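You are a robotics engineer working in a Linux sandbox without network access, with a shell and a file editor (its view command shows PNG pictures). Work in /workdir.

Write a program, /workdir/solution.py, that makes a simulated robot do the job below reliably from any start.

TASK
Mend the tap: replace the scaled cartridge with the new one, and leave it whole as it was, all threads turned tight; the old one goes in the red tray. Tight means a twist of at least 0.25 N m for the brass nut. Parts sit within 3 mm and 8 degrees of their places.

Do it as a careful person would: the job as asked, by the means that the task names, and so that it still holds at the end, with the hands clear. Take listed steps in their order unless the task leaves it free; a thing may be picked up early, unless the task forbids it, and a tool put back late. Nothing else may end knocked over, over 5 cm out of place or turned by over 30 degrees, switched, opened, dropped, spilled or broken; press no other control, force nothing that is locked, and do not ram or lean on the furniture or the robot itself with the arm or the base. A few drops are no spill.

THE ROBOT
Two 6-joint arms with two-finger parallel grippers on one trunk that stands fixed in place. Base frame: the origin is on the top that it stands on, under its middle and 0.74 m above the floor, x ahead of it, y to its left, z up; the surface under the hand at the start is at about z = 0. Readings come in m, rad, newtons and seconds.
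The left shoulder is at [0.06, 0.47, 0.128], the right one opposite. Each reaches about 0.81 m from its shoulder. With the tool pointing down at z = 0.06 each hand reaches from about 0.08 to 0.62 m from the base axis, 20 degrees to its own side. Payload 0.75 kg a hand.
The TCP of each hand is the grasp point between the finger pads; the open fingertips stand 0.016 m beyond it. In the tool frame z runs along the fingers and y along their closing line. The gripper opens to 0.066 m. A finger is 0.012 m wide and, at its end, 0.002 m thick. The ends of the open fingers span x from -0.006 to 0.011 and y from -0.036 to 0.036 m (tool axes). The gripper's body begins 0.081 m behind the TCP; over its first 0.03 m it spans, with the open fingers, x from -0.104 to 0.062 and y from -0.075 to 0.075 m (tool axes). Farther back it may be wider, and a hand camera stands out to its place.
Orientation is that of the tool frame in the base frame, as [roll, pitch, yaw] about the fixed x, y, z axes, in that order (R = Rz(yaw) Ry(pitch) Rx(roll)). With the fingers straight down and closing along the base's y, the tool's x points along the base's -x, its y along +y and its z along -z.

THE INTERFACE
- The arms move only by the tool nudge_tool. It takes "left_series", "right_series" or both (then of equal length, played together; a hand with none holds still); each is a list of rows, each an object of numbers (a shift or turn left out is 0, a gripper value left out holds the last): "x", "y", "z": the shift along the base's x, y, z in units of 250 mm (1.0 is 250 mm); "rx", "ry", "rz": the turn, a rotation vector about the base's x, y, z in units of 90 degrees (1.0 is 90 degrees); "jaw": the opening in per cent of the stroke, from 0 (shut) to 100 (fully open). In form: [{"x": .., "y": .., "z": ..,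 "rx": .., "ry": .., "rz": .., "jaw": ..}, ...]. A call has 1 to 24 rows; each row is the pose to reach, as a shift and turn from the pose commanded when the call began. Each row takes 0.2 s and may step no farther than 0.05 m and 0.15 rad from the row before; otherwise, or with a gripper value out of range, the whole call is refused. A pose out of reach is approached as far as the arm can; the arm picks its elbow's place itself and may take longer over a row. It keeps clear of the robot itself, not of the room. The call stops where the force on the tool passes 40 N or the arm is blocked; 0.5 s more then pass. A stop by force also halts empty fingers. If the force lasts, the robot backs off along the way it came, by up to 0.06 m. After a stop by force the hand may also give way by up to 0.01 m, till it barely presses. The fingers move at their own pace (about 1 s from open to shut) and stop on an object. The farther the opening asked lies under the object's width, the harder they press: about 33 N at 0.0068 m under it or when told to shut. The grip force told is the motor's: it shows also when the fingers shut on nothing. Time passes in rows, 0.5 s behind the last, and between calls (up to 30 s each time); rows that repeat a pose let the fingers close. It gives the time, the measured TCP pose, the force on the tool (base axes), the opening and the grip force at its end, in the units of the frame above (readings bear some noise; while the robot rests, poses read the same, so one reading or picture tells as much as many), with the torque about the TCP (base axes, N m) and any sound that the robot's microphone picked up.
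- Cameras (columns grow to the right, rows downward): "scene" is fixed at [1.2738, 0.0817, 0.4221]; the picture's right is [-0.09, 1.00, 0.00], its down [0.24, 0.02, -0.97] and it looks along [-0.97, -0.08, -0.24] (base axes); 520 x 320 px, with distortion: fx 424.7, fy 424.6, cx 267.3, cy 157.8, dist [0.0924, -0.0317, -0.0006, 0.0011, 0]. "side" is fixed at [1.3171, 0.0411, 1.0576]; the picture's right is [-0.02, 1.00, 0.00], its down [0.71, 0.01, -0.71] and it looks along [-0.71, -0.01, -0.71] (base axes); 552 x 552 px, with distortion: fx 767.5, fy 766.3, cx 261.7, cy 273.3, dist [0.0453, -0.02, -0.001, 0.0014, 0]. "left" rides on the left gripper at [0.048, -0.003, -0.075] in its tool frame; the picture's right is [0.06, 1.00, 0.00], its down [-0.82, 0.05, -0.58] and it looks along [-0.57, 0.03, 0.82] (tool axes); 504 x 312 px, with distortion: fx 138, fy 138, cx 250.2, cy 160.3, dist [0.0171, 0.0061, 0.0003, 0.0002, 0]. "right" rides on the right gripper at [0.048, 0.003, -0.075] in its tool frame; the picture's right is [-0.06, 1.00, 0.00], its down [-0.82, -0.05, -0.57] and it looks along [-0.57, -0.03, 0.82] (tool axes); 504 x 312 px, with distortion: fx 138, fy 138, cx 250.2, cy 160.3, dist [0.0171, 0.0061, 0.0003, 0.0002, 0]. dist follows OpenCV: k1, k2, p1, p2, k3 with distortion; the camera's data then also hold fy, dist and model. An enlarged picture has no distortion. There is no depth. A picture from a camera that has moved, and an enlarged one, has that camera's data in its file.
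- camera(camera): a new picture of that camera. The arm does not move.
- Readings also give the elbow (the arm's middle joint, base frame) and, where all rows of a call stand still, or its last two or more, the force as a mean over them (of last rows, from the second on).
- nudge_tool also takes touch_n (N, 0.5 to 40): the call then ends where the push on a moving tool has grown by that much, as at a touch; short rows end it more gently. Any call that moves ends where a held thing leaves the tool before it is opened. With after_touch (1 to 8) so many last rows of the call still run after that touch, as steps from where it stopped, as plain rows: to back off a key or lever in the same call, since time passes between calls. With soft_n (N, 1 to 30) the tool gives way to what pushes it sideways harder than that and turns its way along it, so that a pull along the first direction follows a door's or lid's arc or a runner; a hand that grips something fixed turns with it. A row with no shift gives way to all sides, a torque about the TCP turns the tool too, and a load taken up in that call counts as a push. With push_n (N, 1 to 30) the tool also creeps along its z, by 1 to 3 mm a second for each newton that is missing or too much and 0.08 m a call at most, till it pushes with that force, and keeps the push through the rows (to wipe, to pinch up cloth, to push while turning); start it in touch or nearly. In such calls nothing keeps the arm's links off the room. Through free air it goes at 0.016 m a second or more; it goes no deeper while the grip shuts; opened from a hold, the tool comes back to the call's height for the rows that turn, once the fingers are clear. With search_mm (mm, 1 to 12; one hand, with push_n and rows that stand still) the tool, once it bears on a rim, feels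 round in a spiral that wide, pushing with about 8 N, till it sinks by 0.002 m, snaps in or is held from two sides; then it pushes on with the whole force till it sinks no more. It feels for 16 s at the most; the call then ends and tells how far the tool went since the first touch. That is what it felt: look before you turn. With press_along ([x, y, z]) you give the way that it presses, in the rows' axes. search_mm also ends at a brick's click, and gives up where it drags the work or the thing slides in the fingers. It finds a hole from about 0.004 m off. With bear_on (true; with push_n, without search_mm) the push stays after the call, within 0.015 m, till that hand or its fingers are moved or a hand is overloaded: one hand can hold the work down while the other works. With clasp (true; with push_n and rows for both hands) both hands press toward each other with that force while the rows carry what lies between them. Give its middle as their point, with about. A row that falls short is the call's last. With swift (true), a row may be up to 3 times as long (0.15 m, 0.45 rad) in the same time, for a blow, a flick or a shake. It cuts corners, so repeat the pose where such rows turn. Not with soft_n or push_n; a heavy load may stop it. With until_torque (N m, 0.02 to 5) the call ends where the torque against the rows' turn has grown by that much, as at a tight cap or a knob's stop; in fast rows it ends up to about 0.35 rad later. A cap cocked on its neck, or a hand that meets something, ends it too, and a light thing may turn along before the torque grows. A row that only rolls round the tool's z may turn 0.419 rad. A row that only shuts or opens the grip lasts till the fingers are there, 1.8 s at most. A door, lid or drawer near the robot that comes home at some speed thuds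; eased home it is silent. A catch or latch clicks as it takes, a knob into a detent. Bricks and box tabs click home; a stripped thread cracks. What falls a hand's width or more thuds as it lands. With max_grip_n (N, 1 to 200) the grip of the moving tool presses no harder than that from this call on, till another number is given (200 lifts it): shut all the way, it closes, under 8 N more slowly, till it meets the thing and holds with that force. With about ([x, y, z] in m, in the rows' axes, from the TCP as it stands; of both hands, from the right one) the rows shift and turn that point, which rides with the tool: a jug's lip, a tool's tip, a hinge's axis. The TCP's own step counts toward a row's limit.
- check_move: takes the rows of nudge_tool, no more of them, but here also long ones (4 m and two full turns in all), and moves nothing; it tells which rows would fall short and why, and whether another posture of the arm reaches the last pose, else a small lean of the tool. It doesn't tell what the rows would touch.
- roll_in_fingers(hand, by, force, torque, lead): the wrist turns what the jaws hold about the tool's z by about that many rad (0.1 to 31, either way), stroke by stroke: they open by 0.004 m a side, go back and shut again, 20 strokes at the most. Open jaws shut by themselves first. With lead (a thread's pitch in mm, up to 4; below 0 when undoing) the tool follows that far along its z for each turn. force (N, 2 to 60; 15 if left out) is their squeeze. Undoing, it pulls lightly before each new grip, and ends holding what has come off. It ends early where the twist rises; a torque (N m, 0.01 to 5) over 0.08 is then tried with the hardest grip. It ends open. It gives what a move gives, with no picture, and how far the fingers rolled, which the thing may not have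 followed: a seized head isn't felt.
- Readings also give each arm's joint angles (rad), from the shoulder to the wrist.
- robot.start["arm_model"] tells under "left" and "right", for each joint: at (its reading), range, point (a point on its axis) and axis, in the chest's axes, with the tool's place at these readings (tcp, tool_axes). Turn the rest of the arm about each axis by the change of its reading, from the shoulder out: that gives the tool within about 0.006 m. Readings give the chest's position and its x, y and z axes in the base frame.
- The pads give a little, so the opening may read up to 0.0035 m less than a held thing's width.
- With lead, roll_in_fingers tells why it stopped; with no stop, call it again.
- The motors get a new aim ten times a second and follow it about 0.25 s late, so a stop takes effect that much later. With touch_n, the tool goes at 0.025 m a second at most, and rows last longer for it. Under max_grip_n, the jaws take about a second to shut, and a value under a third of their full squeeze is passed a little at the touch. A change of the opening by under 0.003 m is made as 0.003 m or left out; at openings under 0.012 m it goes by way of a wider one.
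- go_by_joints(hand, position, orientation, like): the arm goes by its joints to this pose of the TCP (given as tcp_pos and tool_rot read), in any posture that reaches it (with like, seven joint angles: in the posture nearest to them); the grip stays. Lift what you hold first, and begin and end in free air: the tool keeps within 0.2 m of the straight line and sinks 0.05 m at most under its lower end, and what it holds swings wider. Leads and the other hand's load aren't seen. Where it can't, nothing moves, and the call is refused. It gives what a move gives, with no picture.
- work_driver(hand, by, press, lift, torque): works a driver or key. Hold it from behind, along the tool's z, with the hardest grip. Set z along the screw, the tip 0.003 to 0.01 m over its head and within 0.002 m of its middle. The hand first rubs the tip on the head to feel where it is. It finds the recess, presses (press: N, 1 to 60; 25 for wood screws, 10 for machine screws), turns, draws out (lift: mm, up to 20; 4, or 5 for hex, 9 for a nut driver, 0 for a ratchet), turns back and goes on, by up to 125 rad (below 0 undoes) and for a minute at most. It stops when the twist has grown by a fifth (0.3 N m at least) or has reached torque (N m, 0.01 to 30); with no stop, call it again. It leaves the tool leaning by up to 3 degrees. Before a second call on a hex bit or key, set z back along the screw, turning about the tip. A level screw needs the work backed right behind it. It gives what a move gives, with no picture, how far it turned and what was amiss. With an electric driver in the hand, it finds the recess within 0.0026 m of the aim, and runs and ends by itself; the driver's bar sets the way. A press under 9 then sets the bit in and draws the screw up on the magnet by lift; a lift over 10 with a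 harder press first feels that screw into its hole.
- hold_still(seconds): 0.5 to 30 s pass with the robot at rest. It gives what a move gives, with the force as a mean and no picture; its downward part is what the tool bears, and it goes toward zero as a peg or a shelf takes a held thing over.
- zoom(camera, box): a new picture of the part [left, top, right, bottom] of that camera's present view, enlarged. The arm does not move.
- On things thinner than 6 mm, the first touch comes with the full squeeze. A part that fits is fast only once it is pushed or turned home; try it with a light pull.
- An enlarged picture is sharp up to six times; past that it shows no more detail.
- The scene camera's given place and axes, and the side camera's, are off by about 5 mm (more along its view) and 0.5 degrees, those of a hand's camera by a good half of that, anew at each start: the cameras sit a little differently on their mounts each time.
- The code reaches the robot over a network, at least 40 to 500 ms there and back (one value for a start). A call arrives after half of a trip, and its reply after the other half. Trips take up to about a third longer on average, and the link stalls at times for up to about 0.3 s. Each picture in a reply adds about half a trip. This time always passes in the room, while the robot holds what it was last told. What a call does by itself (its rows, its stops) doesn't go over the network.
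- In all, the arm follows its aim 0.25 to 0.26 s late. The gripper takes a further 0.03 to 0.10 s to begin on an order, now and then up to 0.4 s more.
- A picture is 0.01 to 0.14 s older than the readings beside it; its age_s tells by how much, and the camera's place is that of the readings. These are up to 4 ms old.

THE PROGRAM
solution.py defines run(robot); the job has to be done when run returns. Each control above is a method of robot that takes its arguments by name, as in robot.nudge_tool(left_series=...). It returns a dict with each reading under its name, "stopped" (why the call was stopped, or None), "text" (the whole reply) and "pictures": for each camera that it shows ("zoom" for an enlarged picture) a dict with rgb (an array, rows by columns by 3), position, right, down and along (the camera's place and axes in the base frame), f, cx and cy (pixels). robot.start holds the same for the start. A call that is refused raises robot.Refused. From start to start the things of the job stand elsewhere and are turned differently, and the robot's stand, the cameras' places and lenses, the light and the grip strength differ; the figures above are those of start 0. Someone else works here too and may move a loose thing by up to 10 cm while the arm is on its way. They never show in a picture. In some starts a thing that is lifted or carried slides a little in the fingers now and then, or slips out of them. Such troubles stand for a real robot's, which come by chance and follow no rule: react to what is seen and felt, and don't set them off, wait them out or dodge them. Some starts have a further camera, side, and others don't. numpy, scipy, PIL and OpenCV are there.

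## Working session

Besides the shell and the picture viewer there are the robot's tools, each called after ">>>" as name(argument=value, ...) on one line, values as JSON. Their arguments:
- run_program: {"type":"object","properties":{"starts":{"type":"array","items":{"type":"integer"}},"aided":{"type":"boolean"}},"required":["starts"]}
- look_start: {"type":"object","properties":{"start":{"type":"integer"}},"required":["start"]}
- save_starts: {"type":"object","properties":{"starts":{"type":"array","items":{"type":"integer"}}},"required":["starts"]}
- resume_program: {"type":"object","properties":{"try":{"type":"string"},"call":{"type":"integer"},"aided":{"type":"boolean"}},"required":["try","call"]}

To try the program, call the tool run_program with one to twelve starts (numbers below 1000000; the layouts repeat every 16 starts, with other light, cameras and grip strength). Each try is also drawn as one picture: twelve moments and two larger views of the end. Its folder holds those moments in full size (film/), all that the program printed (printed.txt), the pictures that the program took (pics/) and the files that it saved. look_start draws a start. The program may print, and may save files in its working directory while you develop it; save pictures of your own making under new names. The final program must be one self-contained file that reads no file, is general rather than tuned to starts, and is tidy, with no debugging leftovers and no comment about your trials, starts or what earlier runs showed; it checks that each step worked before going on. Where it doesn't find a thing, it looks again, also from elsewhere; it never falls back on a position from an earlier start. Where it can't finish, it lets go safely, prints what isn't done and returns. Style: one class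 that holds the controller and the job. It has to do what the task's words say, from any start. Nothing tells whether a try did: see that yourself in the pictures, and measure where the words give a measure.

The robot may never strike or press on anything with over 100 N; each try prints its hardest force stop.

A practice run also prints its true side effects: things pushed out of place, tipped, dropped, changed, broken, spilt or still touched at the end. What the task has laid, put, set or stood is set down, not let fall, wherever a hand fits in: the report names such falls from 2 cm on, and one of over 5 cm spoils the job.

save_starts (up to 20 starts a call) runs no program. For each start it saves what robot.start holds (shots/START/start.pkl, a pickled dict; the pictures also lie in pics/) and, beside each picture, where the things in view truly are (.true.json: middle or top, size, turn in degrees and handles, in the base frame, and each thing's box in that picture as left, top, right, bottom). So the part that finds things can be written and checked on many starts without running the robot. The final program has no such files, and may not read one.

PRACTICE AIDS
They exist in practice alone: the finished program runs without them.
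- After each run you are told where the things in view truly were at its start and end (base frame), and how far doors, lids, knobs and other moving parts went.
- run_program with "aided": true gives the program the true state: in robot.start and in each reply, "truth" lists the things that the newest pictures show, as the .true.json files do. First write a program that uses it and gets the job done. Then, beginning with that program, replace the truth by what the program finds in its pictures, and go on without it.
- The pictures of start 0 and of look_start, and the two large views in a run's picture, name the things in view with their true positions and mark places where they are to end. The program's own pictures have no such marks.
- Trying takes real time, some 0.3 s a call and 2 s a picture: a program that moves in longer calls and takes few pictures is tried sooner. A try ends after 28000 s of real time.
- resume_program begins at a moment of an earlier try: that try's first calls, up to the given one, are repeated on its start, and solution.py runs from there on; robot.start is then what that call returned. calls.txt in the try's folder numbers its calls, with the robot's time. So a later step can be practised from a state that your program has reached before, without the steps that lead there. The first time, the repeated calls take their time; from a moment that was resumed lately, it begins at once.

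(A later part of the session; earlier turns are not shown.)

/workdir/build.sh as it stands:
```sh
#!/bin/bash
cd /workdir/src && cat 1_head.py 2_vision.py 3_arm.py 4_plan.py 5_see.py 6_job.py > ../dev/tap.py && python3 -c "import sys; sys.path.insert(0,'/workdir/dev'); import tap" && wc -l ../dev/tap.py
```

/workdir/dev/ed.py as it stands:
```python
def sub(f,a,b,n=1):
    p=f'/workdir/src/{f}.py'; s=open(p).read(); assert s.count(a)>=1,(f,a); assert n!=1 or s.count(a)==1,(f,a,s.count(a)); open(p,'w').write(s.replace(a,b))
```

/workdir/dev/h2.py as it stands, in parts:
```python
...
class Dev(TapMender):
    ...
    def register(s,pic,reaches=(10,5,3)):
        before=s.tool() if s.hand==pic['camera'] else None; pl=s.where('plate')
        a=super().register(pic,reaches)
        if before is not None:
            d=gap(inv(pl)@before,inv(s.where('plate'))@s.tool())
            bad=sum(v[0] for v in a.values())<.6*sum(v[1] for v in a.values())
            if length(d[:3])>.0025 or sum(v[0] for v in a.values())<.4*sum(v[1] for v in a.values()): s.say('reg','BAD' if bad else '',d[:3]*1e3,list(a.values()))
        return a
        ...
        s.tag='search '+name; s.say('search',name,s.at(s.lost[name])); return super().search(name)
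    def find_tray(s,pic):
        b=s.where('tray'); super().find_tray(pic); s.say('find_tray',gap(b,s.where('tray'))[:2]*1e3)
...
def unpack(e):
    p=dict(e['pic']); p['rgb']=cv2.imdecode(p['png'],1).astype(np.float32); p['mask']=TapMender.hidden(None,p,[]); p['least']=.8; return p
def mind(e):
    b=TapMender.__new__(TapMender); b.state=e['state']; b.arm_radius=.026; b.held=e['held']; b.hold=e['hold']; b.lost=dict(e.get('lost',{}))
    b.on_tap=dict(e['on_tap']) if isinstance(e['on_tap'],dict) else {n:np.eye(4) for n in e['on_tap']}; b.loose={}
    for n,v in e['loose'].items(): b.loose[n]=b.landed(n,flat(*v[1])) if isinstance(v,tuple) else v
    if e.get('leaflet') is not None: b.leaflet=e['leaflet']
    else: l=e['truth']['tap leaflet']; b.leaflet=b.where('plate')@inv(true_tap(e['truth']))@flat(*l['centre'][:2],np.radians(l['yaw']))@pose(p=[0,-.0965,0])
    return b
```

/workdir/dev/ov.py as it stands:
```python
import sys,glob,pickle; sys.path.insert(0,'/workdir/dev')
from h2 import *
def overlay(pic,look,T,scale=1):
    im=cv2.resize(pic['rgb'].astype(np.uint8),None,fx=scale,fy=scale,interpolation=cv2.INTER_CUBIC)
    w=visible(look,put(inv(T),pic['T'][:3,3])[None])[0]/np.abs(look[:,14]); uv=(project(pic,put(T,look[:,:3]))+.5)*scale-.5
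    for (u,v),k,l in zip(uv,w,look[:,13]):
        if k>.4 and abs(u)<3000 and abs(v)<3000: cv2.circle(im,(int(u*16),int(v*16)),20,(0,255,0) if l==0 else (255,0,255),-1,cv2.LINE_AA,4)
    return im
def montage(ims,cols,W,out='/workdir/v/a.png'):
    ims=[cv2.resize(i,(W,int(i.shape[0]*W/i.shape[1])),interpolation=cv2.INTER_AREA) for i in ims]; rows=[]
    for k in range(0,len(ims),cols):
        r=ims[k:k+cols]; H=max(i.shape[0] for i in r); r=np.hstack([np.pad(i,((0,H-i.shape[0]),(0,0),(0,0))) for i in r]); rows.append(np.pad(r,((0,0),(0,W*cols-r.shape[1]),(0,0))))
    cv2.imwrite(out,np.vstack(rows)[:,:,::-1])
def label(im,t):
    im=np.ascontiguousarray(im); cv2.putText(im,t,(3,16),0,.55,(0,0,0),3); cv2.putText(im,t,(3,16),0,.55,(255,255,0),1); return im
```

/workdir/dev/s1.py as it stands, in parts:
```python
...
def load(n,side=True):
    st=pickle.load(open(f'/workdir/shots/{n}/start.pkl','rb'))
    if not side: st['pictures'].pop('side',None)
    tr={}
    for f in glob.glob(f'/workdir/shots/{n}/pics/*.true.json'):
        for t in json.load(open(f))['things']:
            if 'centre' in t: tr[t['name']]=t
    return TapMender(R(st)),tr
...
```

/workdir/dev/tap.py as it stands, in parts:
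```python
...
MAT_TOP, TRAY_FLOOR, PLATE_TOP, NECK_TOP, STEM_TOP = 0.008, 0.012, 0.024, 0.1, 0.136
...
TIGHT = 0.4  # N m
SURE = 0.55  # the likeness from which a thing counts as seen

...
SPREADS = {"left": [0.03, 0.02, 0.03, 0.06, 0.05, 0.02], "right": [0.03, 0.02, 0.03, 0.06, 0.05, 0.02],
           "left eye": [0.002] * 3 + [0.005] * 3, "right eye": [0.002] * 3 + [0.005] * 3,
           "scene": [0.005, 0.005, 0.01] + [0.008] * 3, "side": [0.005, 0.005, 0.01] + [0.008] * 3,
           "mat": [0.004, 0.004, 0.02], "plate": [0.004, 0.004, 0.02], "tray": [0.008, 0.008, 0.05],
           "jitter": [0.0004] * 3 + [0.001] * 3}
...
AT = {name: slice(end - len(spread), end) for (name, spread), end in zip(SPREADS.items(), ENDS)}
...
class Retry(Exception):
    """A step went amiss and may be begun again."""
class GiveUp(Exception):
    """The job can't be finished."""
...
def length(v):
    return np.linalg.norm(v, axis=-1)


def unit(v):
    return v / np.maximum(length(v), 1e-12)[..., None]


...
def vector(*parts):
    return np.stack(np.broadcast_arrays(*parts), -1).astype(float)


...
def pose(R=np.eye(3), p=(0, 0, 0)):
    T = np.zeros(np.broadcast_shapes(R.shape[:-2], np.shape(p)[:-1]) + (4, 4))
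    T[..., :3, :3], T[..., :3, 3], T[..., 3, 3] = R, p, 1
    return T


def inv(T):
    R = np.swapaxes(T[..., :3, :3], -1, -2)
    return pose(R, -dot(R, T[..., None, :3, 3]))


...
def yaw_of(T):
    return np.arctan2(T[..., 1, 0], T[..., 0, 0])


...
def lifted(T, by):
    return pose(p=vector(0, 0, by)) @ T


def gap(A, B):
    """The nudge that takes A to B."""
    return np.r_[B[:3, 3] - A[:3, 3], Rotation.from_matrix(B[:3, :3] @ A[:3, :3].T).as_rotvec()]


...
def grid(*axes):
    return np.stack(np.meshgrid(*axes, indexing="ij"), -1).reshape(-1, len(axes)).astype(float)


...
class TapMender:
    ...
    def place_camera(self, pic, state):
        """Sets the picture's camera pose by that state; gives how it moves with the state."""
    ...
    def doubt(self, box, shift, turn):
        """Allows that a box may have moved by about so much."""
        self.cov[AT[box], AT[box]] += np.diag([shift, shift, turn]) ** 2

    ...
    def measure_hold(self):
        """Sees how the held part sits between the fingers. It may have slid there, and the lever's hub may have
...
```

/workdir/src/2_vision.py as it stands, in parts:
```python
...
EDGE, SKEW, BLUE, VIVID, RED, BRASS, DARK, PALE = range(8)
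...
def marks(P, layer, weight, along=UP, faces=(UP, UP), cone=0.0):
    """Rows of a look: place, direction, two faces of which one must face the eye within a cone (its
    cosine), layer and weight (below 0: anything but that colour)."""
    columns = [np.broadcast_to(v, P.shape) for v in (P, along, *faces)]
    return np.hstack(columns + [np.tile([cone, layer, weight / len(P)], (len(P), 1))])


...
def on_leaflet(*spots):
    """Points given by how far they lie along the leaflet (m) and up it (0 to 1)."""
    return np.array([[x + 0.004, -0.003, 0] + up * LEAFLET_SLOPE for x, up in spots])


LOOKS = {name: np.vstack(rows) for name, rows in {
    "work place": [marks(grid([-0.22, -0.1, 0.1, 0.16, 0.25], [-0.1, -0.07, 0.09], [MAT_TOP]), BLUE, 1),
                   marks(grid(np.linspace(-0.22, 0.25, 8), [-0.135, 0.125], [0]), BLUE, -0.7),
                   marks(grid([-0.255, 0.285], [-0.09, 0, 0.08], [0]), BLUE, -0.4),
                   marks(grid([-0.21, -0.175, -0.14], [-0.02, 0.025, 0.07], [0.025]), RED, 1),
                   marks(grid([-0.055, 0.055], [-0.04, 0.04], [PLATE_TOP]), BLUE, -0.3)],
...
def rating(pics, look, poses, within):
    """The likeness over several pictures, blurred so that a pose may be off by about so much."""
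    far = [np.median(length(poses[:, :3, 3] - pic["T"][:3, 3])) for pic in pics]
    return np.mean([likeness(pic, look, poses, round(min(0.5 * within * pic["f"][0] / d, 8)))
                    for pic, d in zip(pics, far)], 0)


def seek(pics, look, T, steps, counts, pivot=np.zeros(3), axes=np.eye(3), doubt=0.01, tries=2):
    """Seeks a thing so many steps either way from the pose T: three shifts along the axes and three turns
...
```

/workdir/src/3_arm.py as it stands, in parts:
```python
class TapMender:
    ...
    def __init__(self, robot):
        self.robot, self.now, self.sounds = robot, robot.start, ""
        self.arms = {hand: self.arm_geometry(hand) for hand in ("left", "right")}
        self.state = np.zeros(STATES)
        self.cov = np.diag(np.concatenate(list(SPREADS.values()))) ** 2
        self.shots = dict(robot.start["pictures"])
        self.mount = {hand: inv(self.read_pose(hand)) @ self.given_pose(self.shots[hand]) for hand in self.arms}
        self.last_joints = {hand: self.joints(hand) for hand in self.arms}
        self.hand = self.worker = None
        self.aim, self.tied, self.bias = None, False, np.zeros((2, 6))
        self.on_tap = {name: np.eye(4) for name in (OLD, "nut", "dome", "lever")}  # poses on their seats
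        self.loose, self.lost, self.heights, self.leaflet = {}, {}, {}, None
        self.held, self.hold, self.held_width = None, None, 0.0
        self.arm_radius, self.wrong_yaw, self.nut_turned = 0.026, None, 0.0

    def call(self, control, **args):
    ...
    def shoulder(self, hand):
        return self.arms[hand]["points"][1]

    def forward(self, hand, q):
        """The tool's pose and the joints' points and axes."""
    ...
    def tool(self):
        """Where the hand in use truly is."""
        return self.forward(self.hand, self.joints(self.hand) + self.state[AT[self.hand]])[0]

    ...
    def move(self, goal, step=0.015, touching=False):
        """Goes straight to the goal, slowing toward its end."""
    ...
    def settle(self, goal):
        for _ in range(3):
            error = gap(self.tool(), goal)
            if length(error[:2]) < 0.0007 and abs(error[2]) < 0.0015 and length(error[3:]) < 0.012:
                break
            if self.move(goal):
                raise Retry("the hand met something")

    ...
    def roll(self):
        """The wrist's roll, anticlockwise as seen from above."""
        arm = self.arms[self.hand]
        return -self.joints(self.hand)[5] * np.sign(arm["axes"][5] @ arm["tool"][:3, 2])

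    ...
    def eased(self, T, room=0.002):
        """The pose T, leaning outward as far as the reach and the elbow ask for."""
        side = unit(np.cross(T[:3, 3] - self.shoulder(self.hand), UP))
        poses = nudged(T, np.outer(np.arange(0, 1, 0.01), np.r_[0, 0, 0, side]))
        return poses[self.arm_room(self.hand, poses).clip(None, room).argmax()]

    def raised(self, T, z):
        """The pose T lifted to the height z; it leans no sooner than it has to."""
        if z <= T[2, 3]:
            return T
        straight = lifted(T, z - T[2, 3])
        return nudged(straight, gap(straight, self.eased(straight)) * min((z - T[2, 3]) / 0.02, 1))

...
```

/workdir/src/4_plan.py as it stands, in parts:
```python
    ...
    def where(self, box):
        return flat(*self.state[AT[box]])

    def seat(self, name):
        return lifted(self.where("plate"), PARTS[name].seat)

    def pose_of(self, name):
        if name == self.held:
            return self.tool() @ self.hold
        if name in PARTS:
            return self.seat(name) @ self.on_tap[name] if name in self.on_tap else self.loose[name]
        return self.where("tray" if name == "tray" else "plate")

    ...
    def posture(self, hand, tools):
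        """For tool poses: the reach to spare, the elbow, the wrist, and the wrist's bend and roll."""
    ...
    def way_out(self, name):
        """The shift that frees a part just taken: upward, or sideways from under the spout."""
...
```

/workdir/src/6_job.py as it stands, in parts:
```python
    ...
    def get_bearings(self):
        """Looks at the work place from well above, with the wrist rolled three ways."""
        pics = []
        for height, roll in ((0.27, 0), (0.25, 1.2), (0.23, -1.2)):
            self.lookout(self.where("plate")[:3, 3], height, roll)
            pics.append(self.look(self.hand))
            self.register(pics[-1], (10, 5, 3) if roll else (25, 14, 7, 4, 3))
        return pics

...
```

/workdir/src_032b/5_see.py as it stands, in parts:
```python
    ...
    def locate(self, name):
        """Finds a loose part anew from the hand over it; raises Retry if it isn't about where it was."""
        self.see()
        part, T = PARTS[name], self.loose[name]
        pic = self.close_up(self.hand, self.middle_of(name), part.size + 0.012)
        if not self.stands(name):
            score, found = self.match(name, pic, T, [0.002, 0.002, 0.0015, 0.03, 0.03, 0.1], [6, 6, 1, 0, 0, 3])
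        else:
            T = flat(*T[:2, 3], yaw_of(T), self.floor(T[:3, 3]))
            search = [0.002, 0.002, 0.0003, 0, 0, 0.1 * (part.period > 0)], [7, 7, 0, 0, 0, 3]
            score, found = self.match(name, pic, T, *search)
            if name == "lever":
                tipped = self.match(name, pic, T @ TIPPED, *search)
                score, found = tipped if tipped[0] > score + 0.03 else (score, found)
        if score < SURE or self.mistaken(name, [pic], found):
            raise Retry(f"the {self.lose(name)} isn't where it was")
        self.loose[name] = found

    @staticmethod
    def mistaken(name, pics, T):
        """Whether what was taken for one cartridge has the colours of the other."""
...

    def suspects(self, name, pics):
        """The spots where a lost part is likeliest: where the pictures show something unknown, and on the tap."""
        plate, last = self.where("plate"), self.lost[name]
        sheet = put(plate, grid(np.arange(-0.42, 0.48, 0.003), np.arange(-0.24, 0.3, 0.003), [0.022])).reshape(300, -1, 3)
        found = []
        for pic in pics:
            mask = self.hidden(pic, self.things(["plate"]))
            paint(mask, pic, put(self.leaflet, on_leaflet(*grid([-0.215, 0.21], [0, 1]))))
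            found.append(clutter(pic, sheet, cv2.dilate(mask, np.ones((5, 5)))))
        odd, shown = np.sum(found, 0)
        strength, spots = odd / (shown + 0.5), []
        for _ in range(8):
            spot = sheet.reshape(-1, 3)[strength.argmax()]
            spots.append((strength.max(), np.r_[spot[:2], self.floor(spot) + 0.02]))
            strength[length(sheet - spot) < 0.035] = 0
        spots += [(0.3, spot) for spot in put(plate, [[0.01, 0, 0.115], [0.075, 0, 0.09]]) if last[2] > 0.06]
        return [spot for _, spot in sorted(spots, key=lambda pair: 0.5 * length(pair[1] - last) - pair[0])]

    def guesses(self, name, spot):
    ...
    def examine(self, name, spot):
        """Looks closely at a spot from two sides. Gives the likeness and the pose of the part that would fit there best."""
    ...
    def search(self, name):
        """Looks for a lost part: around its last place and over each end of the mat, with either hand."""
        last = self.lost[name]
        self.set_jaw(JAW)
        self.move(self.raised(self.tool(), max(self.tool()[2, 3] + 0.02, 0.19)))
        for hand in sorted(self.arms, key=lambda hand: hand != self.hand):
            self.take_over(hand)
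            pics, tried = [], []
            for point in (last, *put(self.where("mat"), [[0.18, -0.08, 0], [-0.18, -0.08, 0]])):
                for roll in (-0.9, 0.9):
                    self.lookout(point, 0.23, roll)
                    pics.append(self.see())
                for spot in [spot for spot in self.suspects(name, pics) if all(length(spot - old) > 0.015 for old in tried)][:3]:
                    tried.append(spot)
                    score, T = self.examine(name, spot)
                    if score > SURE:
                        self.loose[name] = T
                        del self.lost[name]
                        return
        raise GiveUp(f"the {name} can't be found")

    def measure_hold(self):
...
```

```bash
cd /workdir/dev; export OMP_NUM_THREADS=1 OPENBLAS_NUM_THREADS=1; python3 - <<'E'
from ed import sub
# A: keep the wrist off its straight and flipped postures
sub('4_plan','''        """For tool poses: the reach to spare, the elbow, the wrist, and the wrist's bend and roll."""''',
'''        """For tool poses: the elbow, the wrist, its roll, and a margin that is above 0 where the arm
        has reach to spare and the wrist is bent downward, neither too little nor too much."""''')
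sub('4_plan','''        return np.minimum(0.6 - span, span - 0.18), elbow, wrist, bend, roll
''','''        downward = dot(hinge, unit(np.cross(UP, way)))
        return elbow, wrist, roll, np.min([0.6 - span, span - 0.18, 0.2 * (2.17 - bend), 0.2 * (downward - 0.2)], 0)
''')
sub('4_plan','''        spare, elbow, wrist = self.posture(hand, tools)[:3]
''','''        elbow, wrist, _, spare = self.posture(hand, tools)
''')
sub('4_plan','''        spare, _, _, bend, roll = self.posture(hand, tools)
''','''        _, _, roll, spare = self.posture(hand, tools)
''')
sub('4_plan','''0.1 * np.min([2.15 - bend, bend - 0.3, ROLL_LIMIT - np.abs(roll), 1.15 - lean], 0))''','''0.1 * np.minimum(ROLL_LIMIT - np.abs(roll), 1.15 - lean))''')
sub('3_arm','''        if q is None:
            raise Retry("a pose is out of reach")''','''        if q is None or abs(q[3]) > TURN / 4:
            raise Retry("a pose is out of reach")''')
# B
sub('3_arm','''        stop = self.call("nudge_tool", **{self.hand + "_series": rows}, **how)["stopped"]
        if not stop:''','''        reply = self.call("nudge_tool", **{self.hand + "_series": rows}, **how)
        stop = reply["stopped"]
        if not stop:''')
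sub('3_arm','''slipped out of the fingers")
        return stop
''','''slipped out of the fingers")
        if "out of reach" in reply["text"]:
            self.tie()
            raise Retry("the arm fell short")
        return stop
''')
# D
sub('1_head','0.004, 2.6, 0.025','0.0045, 3, 0.025')
sub('6_job','''        self.move(pose(p=self.way_out(name)) @ self.tool(), 0.008)
        self.measure_hold()
''','''        start = self.tool()
        if not self.pull_to(pose(p=self.way_out(name)) @ start):
            self.move(start)
            if name == "nut" and length(self.pose_of(name)[:3, 3] - self.seat(name)[:3, 3]) < 0.012:
                self.on_tap[name] = np.eye(4)
            else:
                self.loose[name] = self.pose_of(name)
            self.let_go()
            raise Retry(f"the {name} is caught")
        self.measure_hold()
''')
sub('6_job','''    def let_go(self):''','''    def pull_to(self, goal):
        """Lifts what the fingers grip toward the goal; tells whether it came along freely."""
        self.move(goal, 0.008, touching=True)
        return length(gap(self.tool(), goal)[:3]) < 0.003 or self.now[self.hand + "_contact_force"][2] > -10

    def let_go(self):''')
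sub('6_job','''            self.move(self.raised(start, start[2, 3] + rise + extra), 0.008, touching=True)
            if self.tool()[2, 3] - start[2, 3] > rise - 0.004:
                del self.on_tap[name]
                self.doubt("plate", 0.001, 0.01)
                self.measure_hold()
                return
        self.let_go()
''','''            free = self.pull_to(self.raised(start, start[2, 3] + rise + extra))
            if self.tool()[2, 3] - start[2, 3] > rise - 0.004:
                break
        self.doubt("plate", 0.001, 0.01)
        if not free:
            self.move(start, 0.008, touching=True)
            self.let_go()
''')
sub('6_job','''        raise Retry(f"the {name} doesn't come off")
''','''            raise Retry(f"the {name} doesn't come off")
        del self.on_tap[name]
        self.measure_hold()
''')
sub('6_job','''                self.move(lifted(before, 0.008), touching=True)
                if self.tool()[2, 3] - before[2, 3] > 0.003:
                    self.settle(before)
''','''                if self.pull_to(lifted(before, 0.008)):
                    self.settle(before)
''')
sub('6_job','''self.nut_turned < THREAD_TURNS * TURN:
            self.nut_turned = 0.0''','''self.nut_turned < 0.87 * THREAD_TURNS * TURN:
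            self.nut_turned = 0.0''')
sub('6_job','''        self.move(self.eased(lifted(target, -0.002) @ inv(self.hold), -0.003), 0.006, touching=True)
''','''        if self.move(self.eased(lifted(target, -0.002) @ inv(self.hold), -0.003), 0.006, touching=True):
            raise Retry(f"the {name} met something on its way down")
''')
E
grep -n "THREAD_LENGTH\|THREAD_TURNS" ../src/*.py | cut -c1-170; grep -h "lowered nut" ../runs/033_*/full.txt | cut -c1-60
```

```text
../src/1_head.py:22:THREAD_LENGTH, THREAD_TURNS, HUB_TOP = 0.0045, 3, 0.025
../src/6_job.py:183:        rest = PARTS[self.held].seat + THREAD_LENGTH * (self.held == "nut")
../src/6_job.py:200:        return Grasp(down(point + THREAD_LENGTH / 2 * UP, heading), width)
../src/6_job.py:225:            if (stroke + 1) * 2 * ROLL_LIMIT > THREAD_TURNS * TURN:
../src/6_job.py:230:                    self.on_tap["nut"] = flat(0, 0, 0, THREAD_LENGTH)
../src/6_job.py:242:        while not tight and self.nut_turned < 3 * THREAD_TURNS * TURN:
../src/6_job.py:251:        if not tight or self.nut_turned < 0.87 * THREAD_TURNS * TURN:
[232 384s] lowered nut high 1.4 calls 9 r [  0.5   2.2 117.5
[264 541s] lowered nut high 1.4 calls 9 r [  0.1  -0.1 110.6
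[299 487s] lowered nut high 0.4 calls 11 r [  0.8   1.5 116.
[269 427s] lowered nut high 1.6 calls 9 r [  0.7   3.9 120.3
[300 546s] lowered nut high 1.3 calls 9 r [  0.    1.4 117.2
[260 449s] lowered nut high 2.8 calls 11 r [  0.7  -0.7 117.
[327 543s] lowered nut high 1.1 calls 13 r [  0.2   1.4 117.
[299 504s] lowered nut high 1.3 calls 11 r [  0.5   3.4 117.
[252 432s] lowered nut high 1.3 calls 9 r [  0.8   1.5 116.8
[225 406s] lowered nut high 0.4 calls 9 r [ -0.    1.6 116.4
```

```bash
cd /workdir/dev; export OMP_NUM_THREADS=1 OPENBLAS_NUM_THREADS=1; python3 - <<'E'
from ed import sub
sub('6_job','''            if self.tool()[2, 3] - start[2, 3] > rise - 0.004:
                break
        self.doubt("plate", 0.001, 0.01)
        if not free:
''','''            risen = self.tool()[2, 3] - start[2, 3] > rise - 0.004
            if risen:
                break
        self.doubt("plate", 0.001, 0.01)
        if not (free and risen):
''')
sub('5_see','''        agreed, in_view = self.register(pic)["tray"]
        if agreed < 0.3 * in_view - 6:
            self.find_tray(pic)
        return pic
''','''        for box, (agreed, in_view) in self.register(pic).items():
            if box in LOOKS and agreed < 0.3 * in_view - 6:
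                self.find_again(box, pic)
        return pic
''')
sub('5_see','''    def find_tray(self, pic):
        """Finds the tray anew, if the picture shows it elsewhere."""
        score, T = seek([pic], LOOKS["tray"], self.where("tray"), [0.008, 0.008, 0, 0, 0, 0.1], [15, 15, 0, 0, 0, 7])[0]
        if score > max(0.7, rating([pic], LOOKS["tray"], self.where("tray")[None], 0)[0] + 0.1):
            self.state[AT["tray"]] = *T[:2, 3], yaw_of(T)
            self.doubt("tray", 0.006, 0.1)
            self.register(pic)
''','''    def find_again(self, box, pic):
        """Finds the tray or the tap's plate anew, if the picture shows its colours and its edges elsewhere."""
        state, cov = self.state.copy(), self.cov.copy()
        score, T = seek([pic], LOOKS[box], self.where(box), [0.008, 0.008, 0, 0, 0, 0.1], [15, 15, 0, 0, 0, 7])[0]
        if score > max(0.7, rating([pic], LOOKS[box], self.where(box)[None], 0)[0] + 0.05):
            self.state[AT[box]] = *T[:2, 3], yaw_of(T)
            self.doubt(box, 0.006, 0.1)
            agreed, in_view = self.register(pic)[box]
            if agreed < max(0.5 * in_view, 25):
                self.state, self.cov = state, cov
                self.place_camera(pic, state)
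''')
sub('2_vision','''    "leaflet": [marks(on_leaflet(*grid([0.062''','''    "plate": [marks(grid([-0.06, 0, 0.06], [-0.046, 0.046], [PLATE_TOP]), BLUE, -1),
              marks(grid([-0.06, 0, 0.06], [-0.046, 0.046], [PLATE_TOP]), RED, -0.3),
              marks(grid([-0.082, 0.082], [-0.045, -0.03, 0.03, 0.045], [MAT_TOP]), BLUE, 0.5),
              marks(grid([-0.06, -0.03, 0.03, 0.06], [-0.067, 0.067], [MAT_TOP]), BLUE, 0.5)],
    "leaflet": [marks(on_leaflet(*grid([0.062''')
E
../build.sh; sed -i 's/def find_tray(s,pic):/def find_again(s,box,pic):/; s/b=s.where(.tray.); super().find_tray(pic); s.say(.find_tray.,gap(b,s.where(.tray.))\[:2\]\*1e3)/b=s.where(box); super().find_again(box,pic); s.say("find_again",box,gap(b,s.where(box))[:2]*1e3)/' h2.py; grep -n -A1 find_again h2.py
cat > fa.py <<'E'
from ov import *
# find_again for the plate: displace the belief and see whether it comes back; and never jumps when right
rng=np.random.default_rng(0); out=[]
for d in sorted(glob.glob('../runs/'+sys.argv[1])):
    D=[e for e in pickle.load(open(d+'/data.pkl','rb')) if e['kind']=='wide' and e['pic']['camera'] in('left','right') and e['n']>12]
    from s1 import load
    b0,_=load(0)
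    for e in [D[i] for i in rng.permutation(len(D))[:int(sys.argv[2])]]:
        b=mind(e); b.arms=b0.arms; p=unpack(e); cam=p['camera']; b.hand=cam; b.last_joints={cam:p['q']}; b.state=e['state'].copy()
        b.mount={cam:inv(b0.forward(cam,p['q'])[0])@p['given']}; b.tool=lambda:p['tool']
        b.cov=np.diag(np.concatenate(list(SPREADS.values())))**2*.02
        a=b.register(p)['plate']; true=b.where('plate'); st,cov=b.state.copy(),b.cov.copy()
        b.find_again('plate',p); stay=length(gap(true,b.where('plate'))[:2])*1e3
        b.state,b.cov=st.copy(),cov.copy(); b.state[AT['plate']]+=rng.uniform(-1,1,3)*[.06,.06,.3]
        a2=b.register(p)['plate']; trig=a2[0]<.3*a2[1]-6
        if trig: b.find_again('plate',p)
        print(d[-8:],e['n'],a,'stay %.1f'%stay,a2,trig,'err %.1f'%(length(gap(true,b.where('plate'))[:2])*1e3))
E
python3 fa.py '033_start10[2-9]' 6
```

```text
1793 ../dev/tap.py
90:    def find_again(s,box,pic):
91:        b=s.where(box); super().find_again(box,pic); s.say("find_again",box,gap(b,s.where(box))[:2]*1e3)
92-    def measure_hold(s):
start102 83 (79, 80) stay 0.0 (6, 63) True err 0.2
start102 156 (0, 0) stay 0.0 (0, 12) False err 42.4
start102 109 (53, 59) stay 0.0 (0, 45) True err 0.7
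start102 39 (91, 76) stay 0.0 (0, 47) True err 0.1
start102 254 (73, 78) stay 0.0 (4, 65) True err 0.0
start102 201 (107, 110) stay 0.0 (0, 69) True err 0.2
start103 216 (74, 83) stay 0.0 (0, 46) True err 62.4
start103 36 (21, 62) stay 0.0 (0, 65) True err 31.0
start103 171 (0, 43) stay 0.0 (0, 34) True err 66.2
start103 268 (31, 92) stay 0.0 (0, 64) True err 20.5
start103 111 (57, 75) stay 0.0 (0, 76) True err 29.9
start103 186 (37, 43) stay 0.0 (0, 52) True err 57.0
start104 281 (73, 72) stay 0.0 (0, 66) True err 45.7
start104 114 (65, 67) stay 0.0 (0, 64) True err 0.6
start104 299 (69, 71) stay 0.0 (0, 58) True err 0.3
start104 159 (59, 70) stay 0.0 (0, 66) True err 0.1
start104 324 (71, 71) stay 0.0 (0, 40) True err 52.9
start104 83 (26, 33) stay 0.0 (0, 23) True err 32.9
start105 25 (24, 24) stay 0.0 (2, 36) True err 66.8
start105 40 (43, 62) stay 0.0 (0, 46) True err 49.8
start105 443 (81, 80) stay 0.0 (2, 60) True err 0.0
start105 592 (0, 0) stay 0.0 (0, 9) False err 80.9
start105 549 (9, 8) stay 0.0 (0, 0) False err 58.2
start105 116 (74, 73) stay 0.2 (0, 59) True err 0.3
start106 272 (72, 74) stay 0.0 (0, 87) True err 0.1
start106 85 (0, 5) stay 0.0 (0, 0) False err 57.1
start106 92 (65, 74) stay 0.0 (0, 59) True err 57.6
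start106 213 (76, 83) stay 0.0 (0, 65) True err 34.1
start106 171 (49, 70) stay 1.7 (29, 82) False err 36.5
start106 178 (75, 81) stay 0.0 (0, 66) True err 0.2
start107 204 (14, 18) stay 0.0 (0, 25) True err 50.9
start107 420 (70, 72) stay 0.0 (5, 77) True err 0.3
start107 60 (12, 52) stay 0.0 (0, 52) True err 57.9
start107 368 (71, 71) stay 0.0 (0, 72) True err 0.1
start107 294 (14, 17) stay 0.0 (0, 37) True err 76.7
start107 140 (62, 60) stay 0.0 (0, 70) True err 0.1
start108 39 (13, 54) stay 0.0 (0, 62) True err 60.6
start108 213 (70, 82) stay 0.0 (0, 56) True err 65.2
start108 75 (16, 27) stay 0.0 (0, 22) True err 36.9
start108 311 (70, 73) stay 0.0 (0, 71) True err 45.9
start108 217 (71, 80) stay 0.0 (0, 56) True err 61.3
start108 64 (81, 83) stay 0.0 (0, 47) True err 0.0
start109 27 (5, 13) stay 0.0 (0, 12) False err 38.0
start109 155 (29, 36) stay 0.0 (0, 15) False err 43.8
start109 323 (22, 48) stay 0.0 (0, 58) True err 32.4
start109 45 (0, 0) stay 0.0 (0, 5) False err 33.5
start109 48 (10, 53) stay 0.0 (2, 43) True err 67.9
start109 93 (0, 42) stay 0.0 (0, 31) True err 50.7
```

```bash
cd /workdir/runs; for f in 0{2[5-9],3[0-3]}_*/full.txt; do grep -B3 -A1 "slipped out" $f | grep -v "^--" | awk -v f=${f%/*} '/closed on|hold /{last=$0} /left the tool/{row=$0} /slipped/{s=$2} /search/{ if(s!="") {match(row,/row [0-9]+/); split(last,a," "); split(row,b," "); print f, s, substr(row,RSTART,RLENGTH), "last", a[1],a[2],a[3], "stop",b[1],b[2], $NF=="" ? "" : $(NF-2)" "$(NF-1)" "$NF; s=""}}'; done; ls -d 0{2[5-9],3[0-3]}_* | wc -l; cat ../dev/drop.py
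```

```text
031_start1 nut row 6 last [116 248s] closed stop [117 250s] 0 0 151]
031_start1 lever row 9 last [116 248s] closed stop [446 845s] [206 85 138]
031_start10 nut row 5 last [127 255s] closed stop [128 257s] 0 0 144]
031_start10 old row 11 last [178 352s] hold stop [179 355s] [-136 20 148]
031_start12 new row 6 last [188 361s] hold stop [189 363s] [113 82 111]
031_start23 lever row 5 last [121 236s] hold stop [123 242s] 76 47 171]
031_start23 dome row 11 last [446 784s] hold stop [447 787s] [123 74 165]
031_start8 dome row 12 last [98 185s] hold stop [100 192s] [230 73 50]
031_start9 new row 13 last [53 108s] hold stop [54 113s] 116 -166 208]
031_start9 nut row 6 last [197 372s] closed stop [198 374s] 0 1 148]
032_start14 new row 5 last [174 304s] closed stop [175 306s] [174 22 51]
032_start9 new row 9 last [50 110s] hold stop [51 114s] 116 -168 112]
033_start101 lever row 7 last [44 116s] hold stop [45 120s] 15 -1 177]
033_start101 nut row 5 last [317 784s] closed stop [318 786s] 0 1 150]
033_start101 nut row 4 last [349 854s] hold stop [351 862s] [164 -78 169]
033_start105 nut row 7 last [251 459s] hold stop [252 461s] 73 138 91]
033_start105 lever row 11 last [407 722s] hold stop [408 726s] [249 43 163]
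53
from h2 import *
class Dropped(Exception): pass
class Drop(Dev):
    TRUST=True; FIX=True
    def nudge(s,steps,jaw=None,**how):
        if s.held and s.fuse is not None and s.held not in s.on_tap or s.held and s.fuse is not None and s.tag=='draw' and s.pose_of(s.held)[2,3]>0:
            if s.fuse<len(steps):
                rows=[dict(zip(("x","y","z","rx","ry","rz"),map(float,st/np.repeat([.25,np.pi/2],3)))) for st in steps[:s.fuse+3]]
                for r in rows[s.fuse:]: r['jaw']=min(100,100*(s.held_width+.008)/JAW)
                s.call('nudge_tool',**{s.hand+'_series':rows}); s.aim=nudged(s.aim,steps[len(rows)-1]); s.fuse=None
                s.at=put(inv(s.where('plate')),s.pose_of(s.held)[:3,3]); raise Dropped
            s.fuse-=len(steps)
        return super().nudge(steps,jaw,**how)
    def draw_off(s,name):
        s.fuse=None; super().draw_off(name); s.fuse=int(s.rng.integers(0,22))
    def pick_up(s,name,tool):
        s.fuse=None; super().pick_up(name,tool); s.fuse=int(s.rng.integers(2,34)) if s.armed else None
    def record(s,name):
        s.held=None; s.tag='drop '+name; s.set_jaw(JAW); s.call('hold_still',seconds=2)
        s.move(s.raised(s.tool(),max(s.tool()[2,3],.2))); s.see()
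        for c in s.fixed_cameras(): s.look(c)
        k=true_name(s.truth,name); t=s.truth[k]; c=np.array(t['centre']); L=put(inv(s.where('plate')),c)
        print('DROP',name,'from',(s.at*1e3).round(),'to',(L*1e3).round(),'tilt',t['tilt'],'yaw',round((t['yaw']-s.truth['tap body']['yaw']+180)%360-180),'' if k in s.fresh else 'unseen')
        for cam in s.fixed_cameras(): s.close_up(cam,c,.06)
        for h,r in((.2,0),(max(.12,c[2]+.08),.9),(max(.12,c[2]+.08),-.9)):
            with suppress(Retry):
                s.lookout(c*[1,1,0]+.02*unit(s.shoulder(s.hand)-c),h,s.bearing(s.hand,c)+r); s.see(); s.close_up(s.hand,c,.06 if name=='lever' else .04)
        return length(L[:2])<.04 and L[2]>.08
    def mend(s):
        s.rng=np.random.default_rng(int(abs(s.robot.start['pictures']['scene']['f'])*1000)); s.fuse=None; s.armed=False
        s.attempt(s.survey); s.attempt(s.make_ready,'new cartridge'); s.armed=True
        s.tag='before'; s.stand_aside(); [s.look(c) for c in s.fixed_cameras()]
        for name in('lever','dome','nut','old cartridge','new cartridge'):
            try: s.put_on(name) if name=='new cartridge' else s.take_off(name)
            except Dropped:
                if s.record(name): return
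            except (Retry,GiveUp) as e: print('failed',name,e); return
```

```bash
cd /workdir/runs; for r in 031_start1 031_start10 031_start9; do echo $r; grep -B8 -A12 "nut slipped" $r/full.txt | cut -c1-150 | grep -v "reg " | head -22; done
```

```text
031_start1
[69 152s] ===== take_off nut
[73 160s] seen nut 0.76 rise 0.2 tilt 0/0 err [-0.   1.1  0.2]
[80 174s] spin 5.69 r [ -0.3   0.2 115.5] tilt [-0.1 -0. ] hd 71 F [-2.4, -3.0, 0.0] Mz -0.05 w 0.0485
[86 188s] spin 5.69 r [ -0.2   0.5 116.5] tilt [-0.2  0.1] hd 71 F [2.6, 2.2, 7.8] Mz -0.02 w 0.0488
[93 202s] spin 5.69 r [ -0.4  -0.2 115.4] tilt [-0.1  0. ] hd 71 F [0.7, 2.8, 3.9] Mz -0.03 w 0.0485
[101 219s] spin 5.70 r [  0.1  -0.9 116.1] tilt [ 0.1 -0.2] hd 72 F [-1.2, -0.8, -1.3] Mz -0.02 w 0.0488
[116 248s] closed on nut r [  0.    2.3 115.2] tilt [-0.1 -8.6] hd -90 F [-1.3, -0.9, -0.3] Mz -0.02 w 0.0488
[117 250s] STOP nudge_tool stopped in row 6 (right hand): the held thing left the tool; the commanded pose is now the
the nut slipped out of the fingers; trying again
[118 252s] search nut [  0   0 151]
[135 285s] examine nut 0.85 spot [ 10   0 115] tilt 10/10 err [ 0.3 -0.  -0.1]
[139 302s] locate nut 0.91 [ -4   0 110] tilt 10/10 err [-0.8 -0.3  0.8]
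[142 305s] locate nut 0.90 [ -4   0 110] tilt 10/10 err [-0.5 -0.2  1. ]
[145 311s] closed on nut r [ -3.8   1.3 119.7] tilt [ 2.4 -1.5] hd -155 F [-2.9, -2.2, 0.7] Mz 0.0 w 0.0485
[147 313s] hold nut 0.83 d [ 0.2 -1.6] -0.1 tilt 10/11 err [-0.4  0.4  0.4]
[152 326s] hold nut 0.91 d [ 0.1 -0.5] 0.2 tilt 0/1 err [-1.2 -0.4  1.3]
[153 329s] let go nut tilt 0 r [-33.1 137.5  18.4] tilt [-2.4 -8.5] hd -105 F [-2.1, -0.9, 11.4] Mz -0.09 w 0.0485
[156 334s] ===== take_off old cartridge
[160 342s] seen old cartridge 0.54 rise -0.3 tilt 0/0 err [-0.2  0.2 -0.3] yaw 0
[165 350s] closed on old cartridge r [  0.6   1.5 135.7] tilt [-0.  -8.6] hd -90 F [0.2, -0.7, -0.3] Mz 0.0 w 0.008
[167 352s] hold old cartridge 0.52 d [-0.4 -0.6] -1.1 tilt 1/0 err [ 0.1 -0.2 -0. ] yaw -0
031_start10
[81 175s] seen nut 0.75 rise -0.2 tilt 1/0 err [-0.2  0.3 -0.2]
[90 191s] spin 5.69 r [  0.    0.3 113. ] tilt [-0.   0.1] hd 72 F [1.3, 1.8, -0.2] Mz -0.05 w 0.0484
[97 205s] spin 5.69 r [ -0.1  -0.1 114.1] tilt [ 0. -0.] hd 71 F [-0.7, 1.0, 0.2] Mz -0.09 w 0.0488
[104 219s] spin 5.69 r [ -0.2   0.2 114.9] tilt [-0.1 -0. ] hd 71 F [2.4, 0.8, -0.7] Mz -0.03 w 0.0484
[114 237s] spin 5.69 r [ -0.9  -0.  118.2] tilt [-0.1 -0.5] hd 71 F [1.1, 0.9, 0.9] Mz 0.0 w 0.0488
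[121 247s] find_tray [-0.2  3.2]
[127 255s] closed on nut r [  1.3   1.  114.8] tilt [-6.1 -6. ] hd 45 F [1.4, 0.0, 0.2] Mz 0.0 w 0.0491
[128 257s] STOP nudge_tool stopped in row 5 (right hand): the held thing left the tool; the commanded pose is now the
the nut slipped out of the fingers; trying again
[129 259s] search nut [  0   0 144]
[147 295s] examine nut 0.91 spot [ 10   0 115] tilt 0/0 err [ 0.7 -1.   0.4]
[150 308s] locate nut 0.89 [  0   1 107] tilt 0/0 err [ 0.4 -1.2  1.3]
[153 310s] locate nut 0.88 [  0   1 108] tilt 0/0 err [ 0.2 -1.5  1.5]
[157 317s] closed on nut r [ -0.2   2.6 115.9] tilt [-0.2 -8.5] hd -93 F [0.4, 0.2, 0.3] Mz -0.02 w 0.0488
[159 318s] hold nut 0.93 d [ 0.4 -0.4] 0.3 tilt 1/0 err [-1.8 -1.1  1.8]
[163 328s] hold nut 0.88 d [-0.1  0. ] -0.1 tilt 0/0 err [-1.8 -2.3  1.6]
[164 330s] let go nut tilt 1 r [-193.5  136.6   19.4] tilt [-2.5 -8.8] hd -105 F [-1.0, -0.4, 7.7] Mz 0.06 w 0.0488
[167 335s] ===== take_off old cartridge
[171 342s] seen old cartridge 0.61 rise -0.4 tilt 0/0 err [-0.2 -0.9 -0.4] yaw 0
[176 349s] closed on old cartridge r [ -0.5   1.2 134. ] tilt [-0.  -8.7] hd -90 F [3.6, 3.2, 2.8] Mz 0.0 w 0.0078
[178 352s] hold old cartridge 0.57 d [-0.1  0.4] -0.5 tilt 0/0 err [-0.7 -0.4  0. ] yaw 0
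031_start9
[147 281s] ===== take_off nut
[151 290s] seen nut 0.70 rise -0.7 tilt 0/0 err [ 0.2  0.8 -0.7]
[160 304s] spin 5.69 r [  0.6   0.5 114.5] tilt [0.  0.1] hd 72 F [-2.8, -1.0, -0.2] Mz -0.07 w 0.0483
[167 318s] spin 5.69 r [  0.5  -0.8 114.1] tilt [-0.  -0.1] hd 72 F [-1.4, 0.0, 0.4] Mz -0.04 w 0.0486
[174 332s] spin 5.70 r [  0.4  -0.2 115.3] tilt [-0.1 -0.2] hd 72 F [0.5, 0.9, 0.4] Mz -0.04 w 0.0486
[182 346s] spin 5.69 r [  0.4  -0.4 114.9] tilt [-0.1 -0.1] hd 72 F [0.0, 2.0, 0.2] Mz -0.04 w 0.0486
[197 372s] closed on nut r [ -0.    1.2 118.7] tilt [-0.2 -9. ] hd -90 F [0.6, 0.2, 0.1] Mz 0.01 w 0.049
[198 374s] STOP nudge_tool stopped in row 6 (right hand): the held thing left the tool; the commanded pose is now the
the nut slipped out of the fingers; trying again
[199 376s] search nut [  0   1 148]
[216 405s] examine nut 0.89 spot [ 10   0 115] tilt 1/0 err [-1.   0.7 -0.7]
[219 418s] locate nut 0.86 [  1   1 107] tilt 0/0 err [-1.2 -0.   1.2]
[222 420s] locate nut 0.89 [  1   1 107] tilt 0/0 err [-1.2 -0.1  1.5]
[225 425s] closed on nut r [  0.4   1.2 116.6] tilt [-0.1 -0.1] hd -94 F [0.9, 0.6, 0.5] Mz -0.01 w 0.049
[227 426s] hold nut 0.91 d [-0.2  0.3] -0.8 tilt 0/0 err [-1.6 -0.   0.2]
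[231 437s] hold nut 0.89 d [-0.1 -0.2] -0.5 tilt 0/0 err [0.8 1.6 0.3]
[232 439s] let go nut tilt 0 r [-66.4 135.2  19.9] tilt [-0.1  1.1] hd -90 F [1.0, -1.2, 10.1] Mz 0.03 w 0.049
[235 443s] ===== take_off old cartridge
[239 450s] seen old cartridge 0.56 rise -1.2 tilt 0/0 err [-0.4 -0.1 -1.2] yaw 0
[246 459s] closed on old cartridge r [ -0.2   0.8 136.1] tilt [ 0.1 -8.7] hd -90 F [2.7, 2.6, 4.2] Mz 0.01 w 0.008
[248 461s] hold old cartridge 0.57 d [-0.1  0.8] -0.4 tilt 0/1 err [-0.4  0.5 -1.4] yaw 0
```

```bash
cd /workdir/dev; export OMP_NUM_THREADS=1 OPENBLAS_NUM_THREADS=1; python3 - <<'E'
from ed import sub
sub('5_see','''        plate, last = self.where("plate"), self.lost[name]
        sheet = put(plate, grid(np.arange(-0.42, 0.48, 0.003), np.arange(-0.24, 0.3, 0.003), [0.022])).reshape(300, -1, 3)
''','''        sheet = put(self.where("mat"), vector(*np.meshgrid(np.arange(-0.42, 0.45, 0.003), np.arange(-0.185, 0.3, 0.003)), 0.022))
''')
sub('5_see','''    def suspects(self, name, pics):
        """The spots where a lost part is likeliest: where the pictures show something unknown, and on the tap."""''',
'''    def suspects(self, last, pics):
        """The spots where a part that was last seen there is likeliest: where the pictures show something unknown, and on the tap."""''')
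sub('5_see','''        strength, spots = odd / (shown + 0.5), []
''','''        strength, spots = odd / (shown + 0.5), []
        for hand in self.arms:
            strength[length((sheet - self.shoulder(hand))[..., :2]) < 0.16] = 0
''')
sub('5_see','''        spots += [(0.3, spot) for spot in put(plate, [[0.01, 0, 0.115], [0.075, 0, 0.09]]) if last[2] > 0.06]
        return [spot for _, spot in sorted(spots, key=lambda pair: 0.5 * length(pair[1] - last) - pair[0])]
''','''        on_tap = put(self.where("plate"), [[0.01, 0, 0.115], [0.075, 0, 0.09]])
        spots += [(0.3, spot) for spot in on_tap if last[2] > 0.06 and length((spot - last)[:2]) < 0.12]
        return [spot for _, spot in sorted(spots, key=lambda pair: 0.5 * length((pair[1] - last)[:2]) - pair[0])]
''')
sub('5_see','''        """Looks for a lost part: around its last place and over each end of the mat, with either hand."""
        last = self.lost[name]
''','''        """Looks for a lost part: around its last place and over each end of the mat, with either hand.
        If what it found proves a mistake, it goes on where it left off."""
        last, tried = self.trails.setdefault(name, (self.lost[name], []))
''')
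sub('5_see','''            pics, tried = [], []
''','''            pics = []
''')
sub('5_see','''                for spot in [spot for spot in self.suspects(name, pics) if all(length(spot - old) > 0.015 for old in tried)][:3]:
                    tried.append(spot)
                    score, T = self.examine(name, spot)
                    if score > SURE:
                        self.loose[name] = T
                        del self.lost[name]
                        return
        raise GiveUp(f"the {name} can't be found")
''','''                fits = [(SURE, None)]
                for spot in [spot for spot in self.suspects(last, pics)
                             if all(by != hand or length(spot - old) > 0.015 for by, old in tried)][:3]:
                    if fits[0][0] < CERTAIN:
                        tried.append((hand, spot))
                        fits = sorted(fits + [self.examine(name, spot)], key=lambda fit: -fit[0])
                if fits[0][0] > SURE:
                    if fits[0][0] > CERTAIN:
                        del self.trails[name]
                    self.loose[name] = fits[0][1]
                    del self.lost[name]
                    return
        raise GiveUp(f"the {name} can't be found")
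''')
sub('5_see','''        self.loose[name] = found

''','''        self.loose[name] = found
        self.trails.pop(name, None)

''')
sub('1_head','''SURE = 0.55  # the likeness from which a thing counts as seen''','''SURE, CERTAIN = 0.55, 0.7  # the likeness from which a thing counts as seen, and from which no better is sought''')
sub('3_arm','''        self.loose, self.lost, self.heights, self.leaflet = {}, {}, {}, None''','''        self.loose, self.lost, self.trails, self.heights, self.leaflet = {}, {}, {}, {}, None''')
E
sed -n '/def search/,/can.t be found/p' ../src/5_see.py
```

```text
    def search(self, name):
        """Looks for a lost part: around its last place and over each end of the mat, with either hand.
        If what it found proves a mistake, it goes on where it left off."""
        last, tried = self.trails.setdefault(name, (self.lost[name], []))
        self.set_jaw(JAW)
        self.move(self.raised(self.tool(), max(self.tool()[2, 3] + 0.02, 0.19)))
        for hand in sorted(self.arms, key=lambda hand: hand != self.hand):
            self.take_over(hand)
            pics = []
            for point in (last, *put(self.where("mat"), [[0.18, -0.08, 0], [-0.18, -0.08, 0]])):
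                for roll in (-0.9, 0.9):
                    self.lookout(point, 0.23, roll)
                    pics.append(self.see())
                fits = [(SURE, None)]
                for spot in [spot for spot in self.suspects(last, pics)
                             if all(by != hand or length(spot - old) > 0.015 for by, old in tried)][:3]:
                    if fits[0][0] < CERTAIN:
                        tried.append((hand, spot))
                        fits = sorted(fits + [self.examine(name, spot)], key=lambda fit: -fit[0])
                if fits[0][0] > SURE:
                    if fits[0][0] > CERTAIN:
                        del self.trails[name]
                    self.loose[name] = fits[0][1]
                    del self.lost[name]
                    return
        raise GiveUp(f"the {name} can't be found")
```

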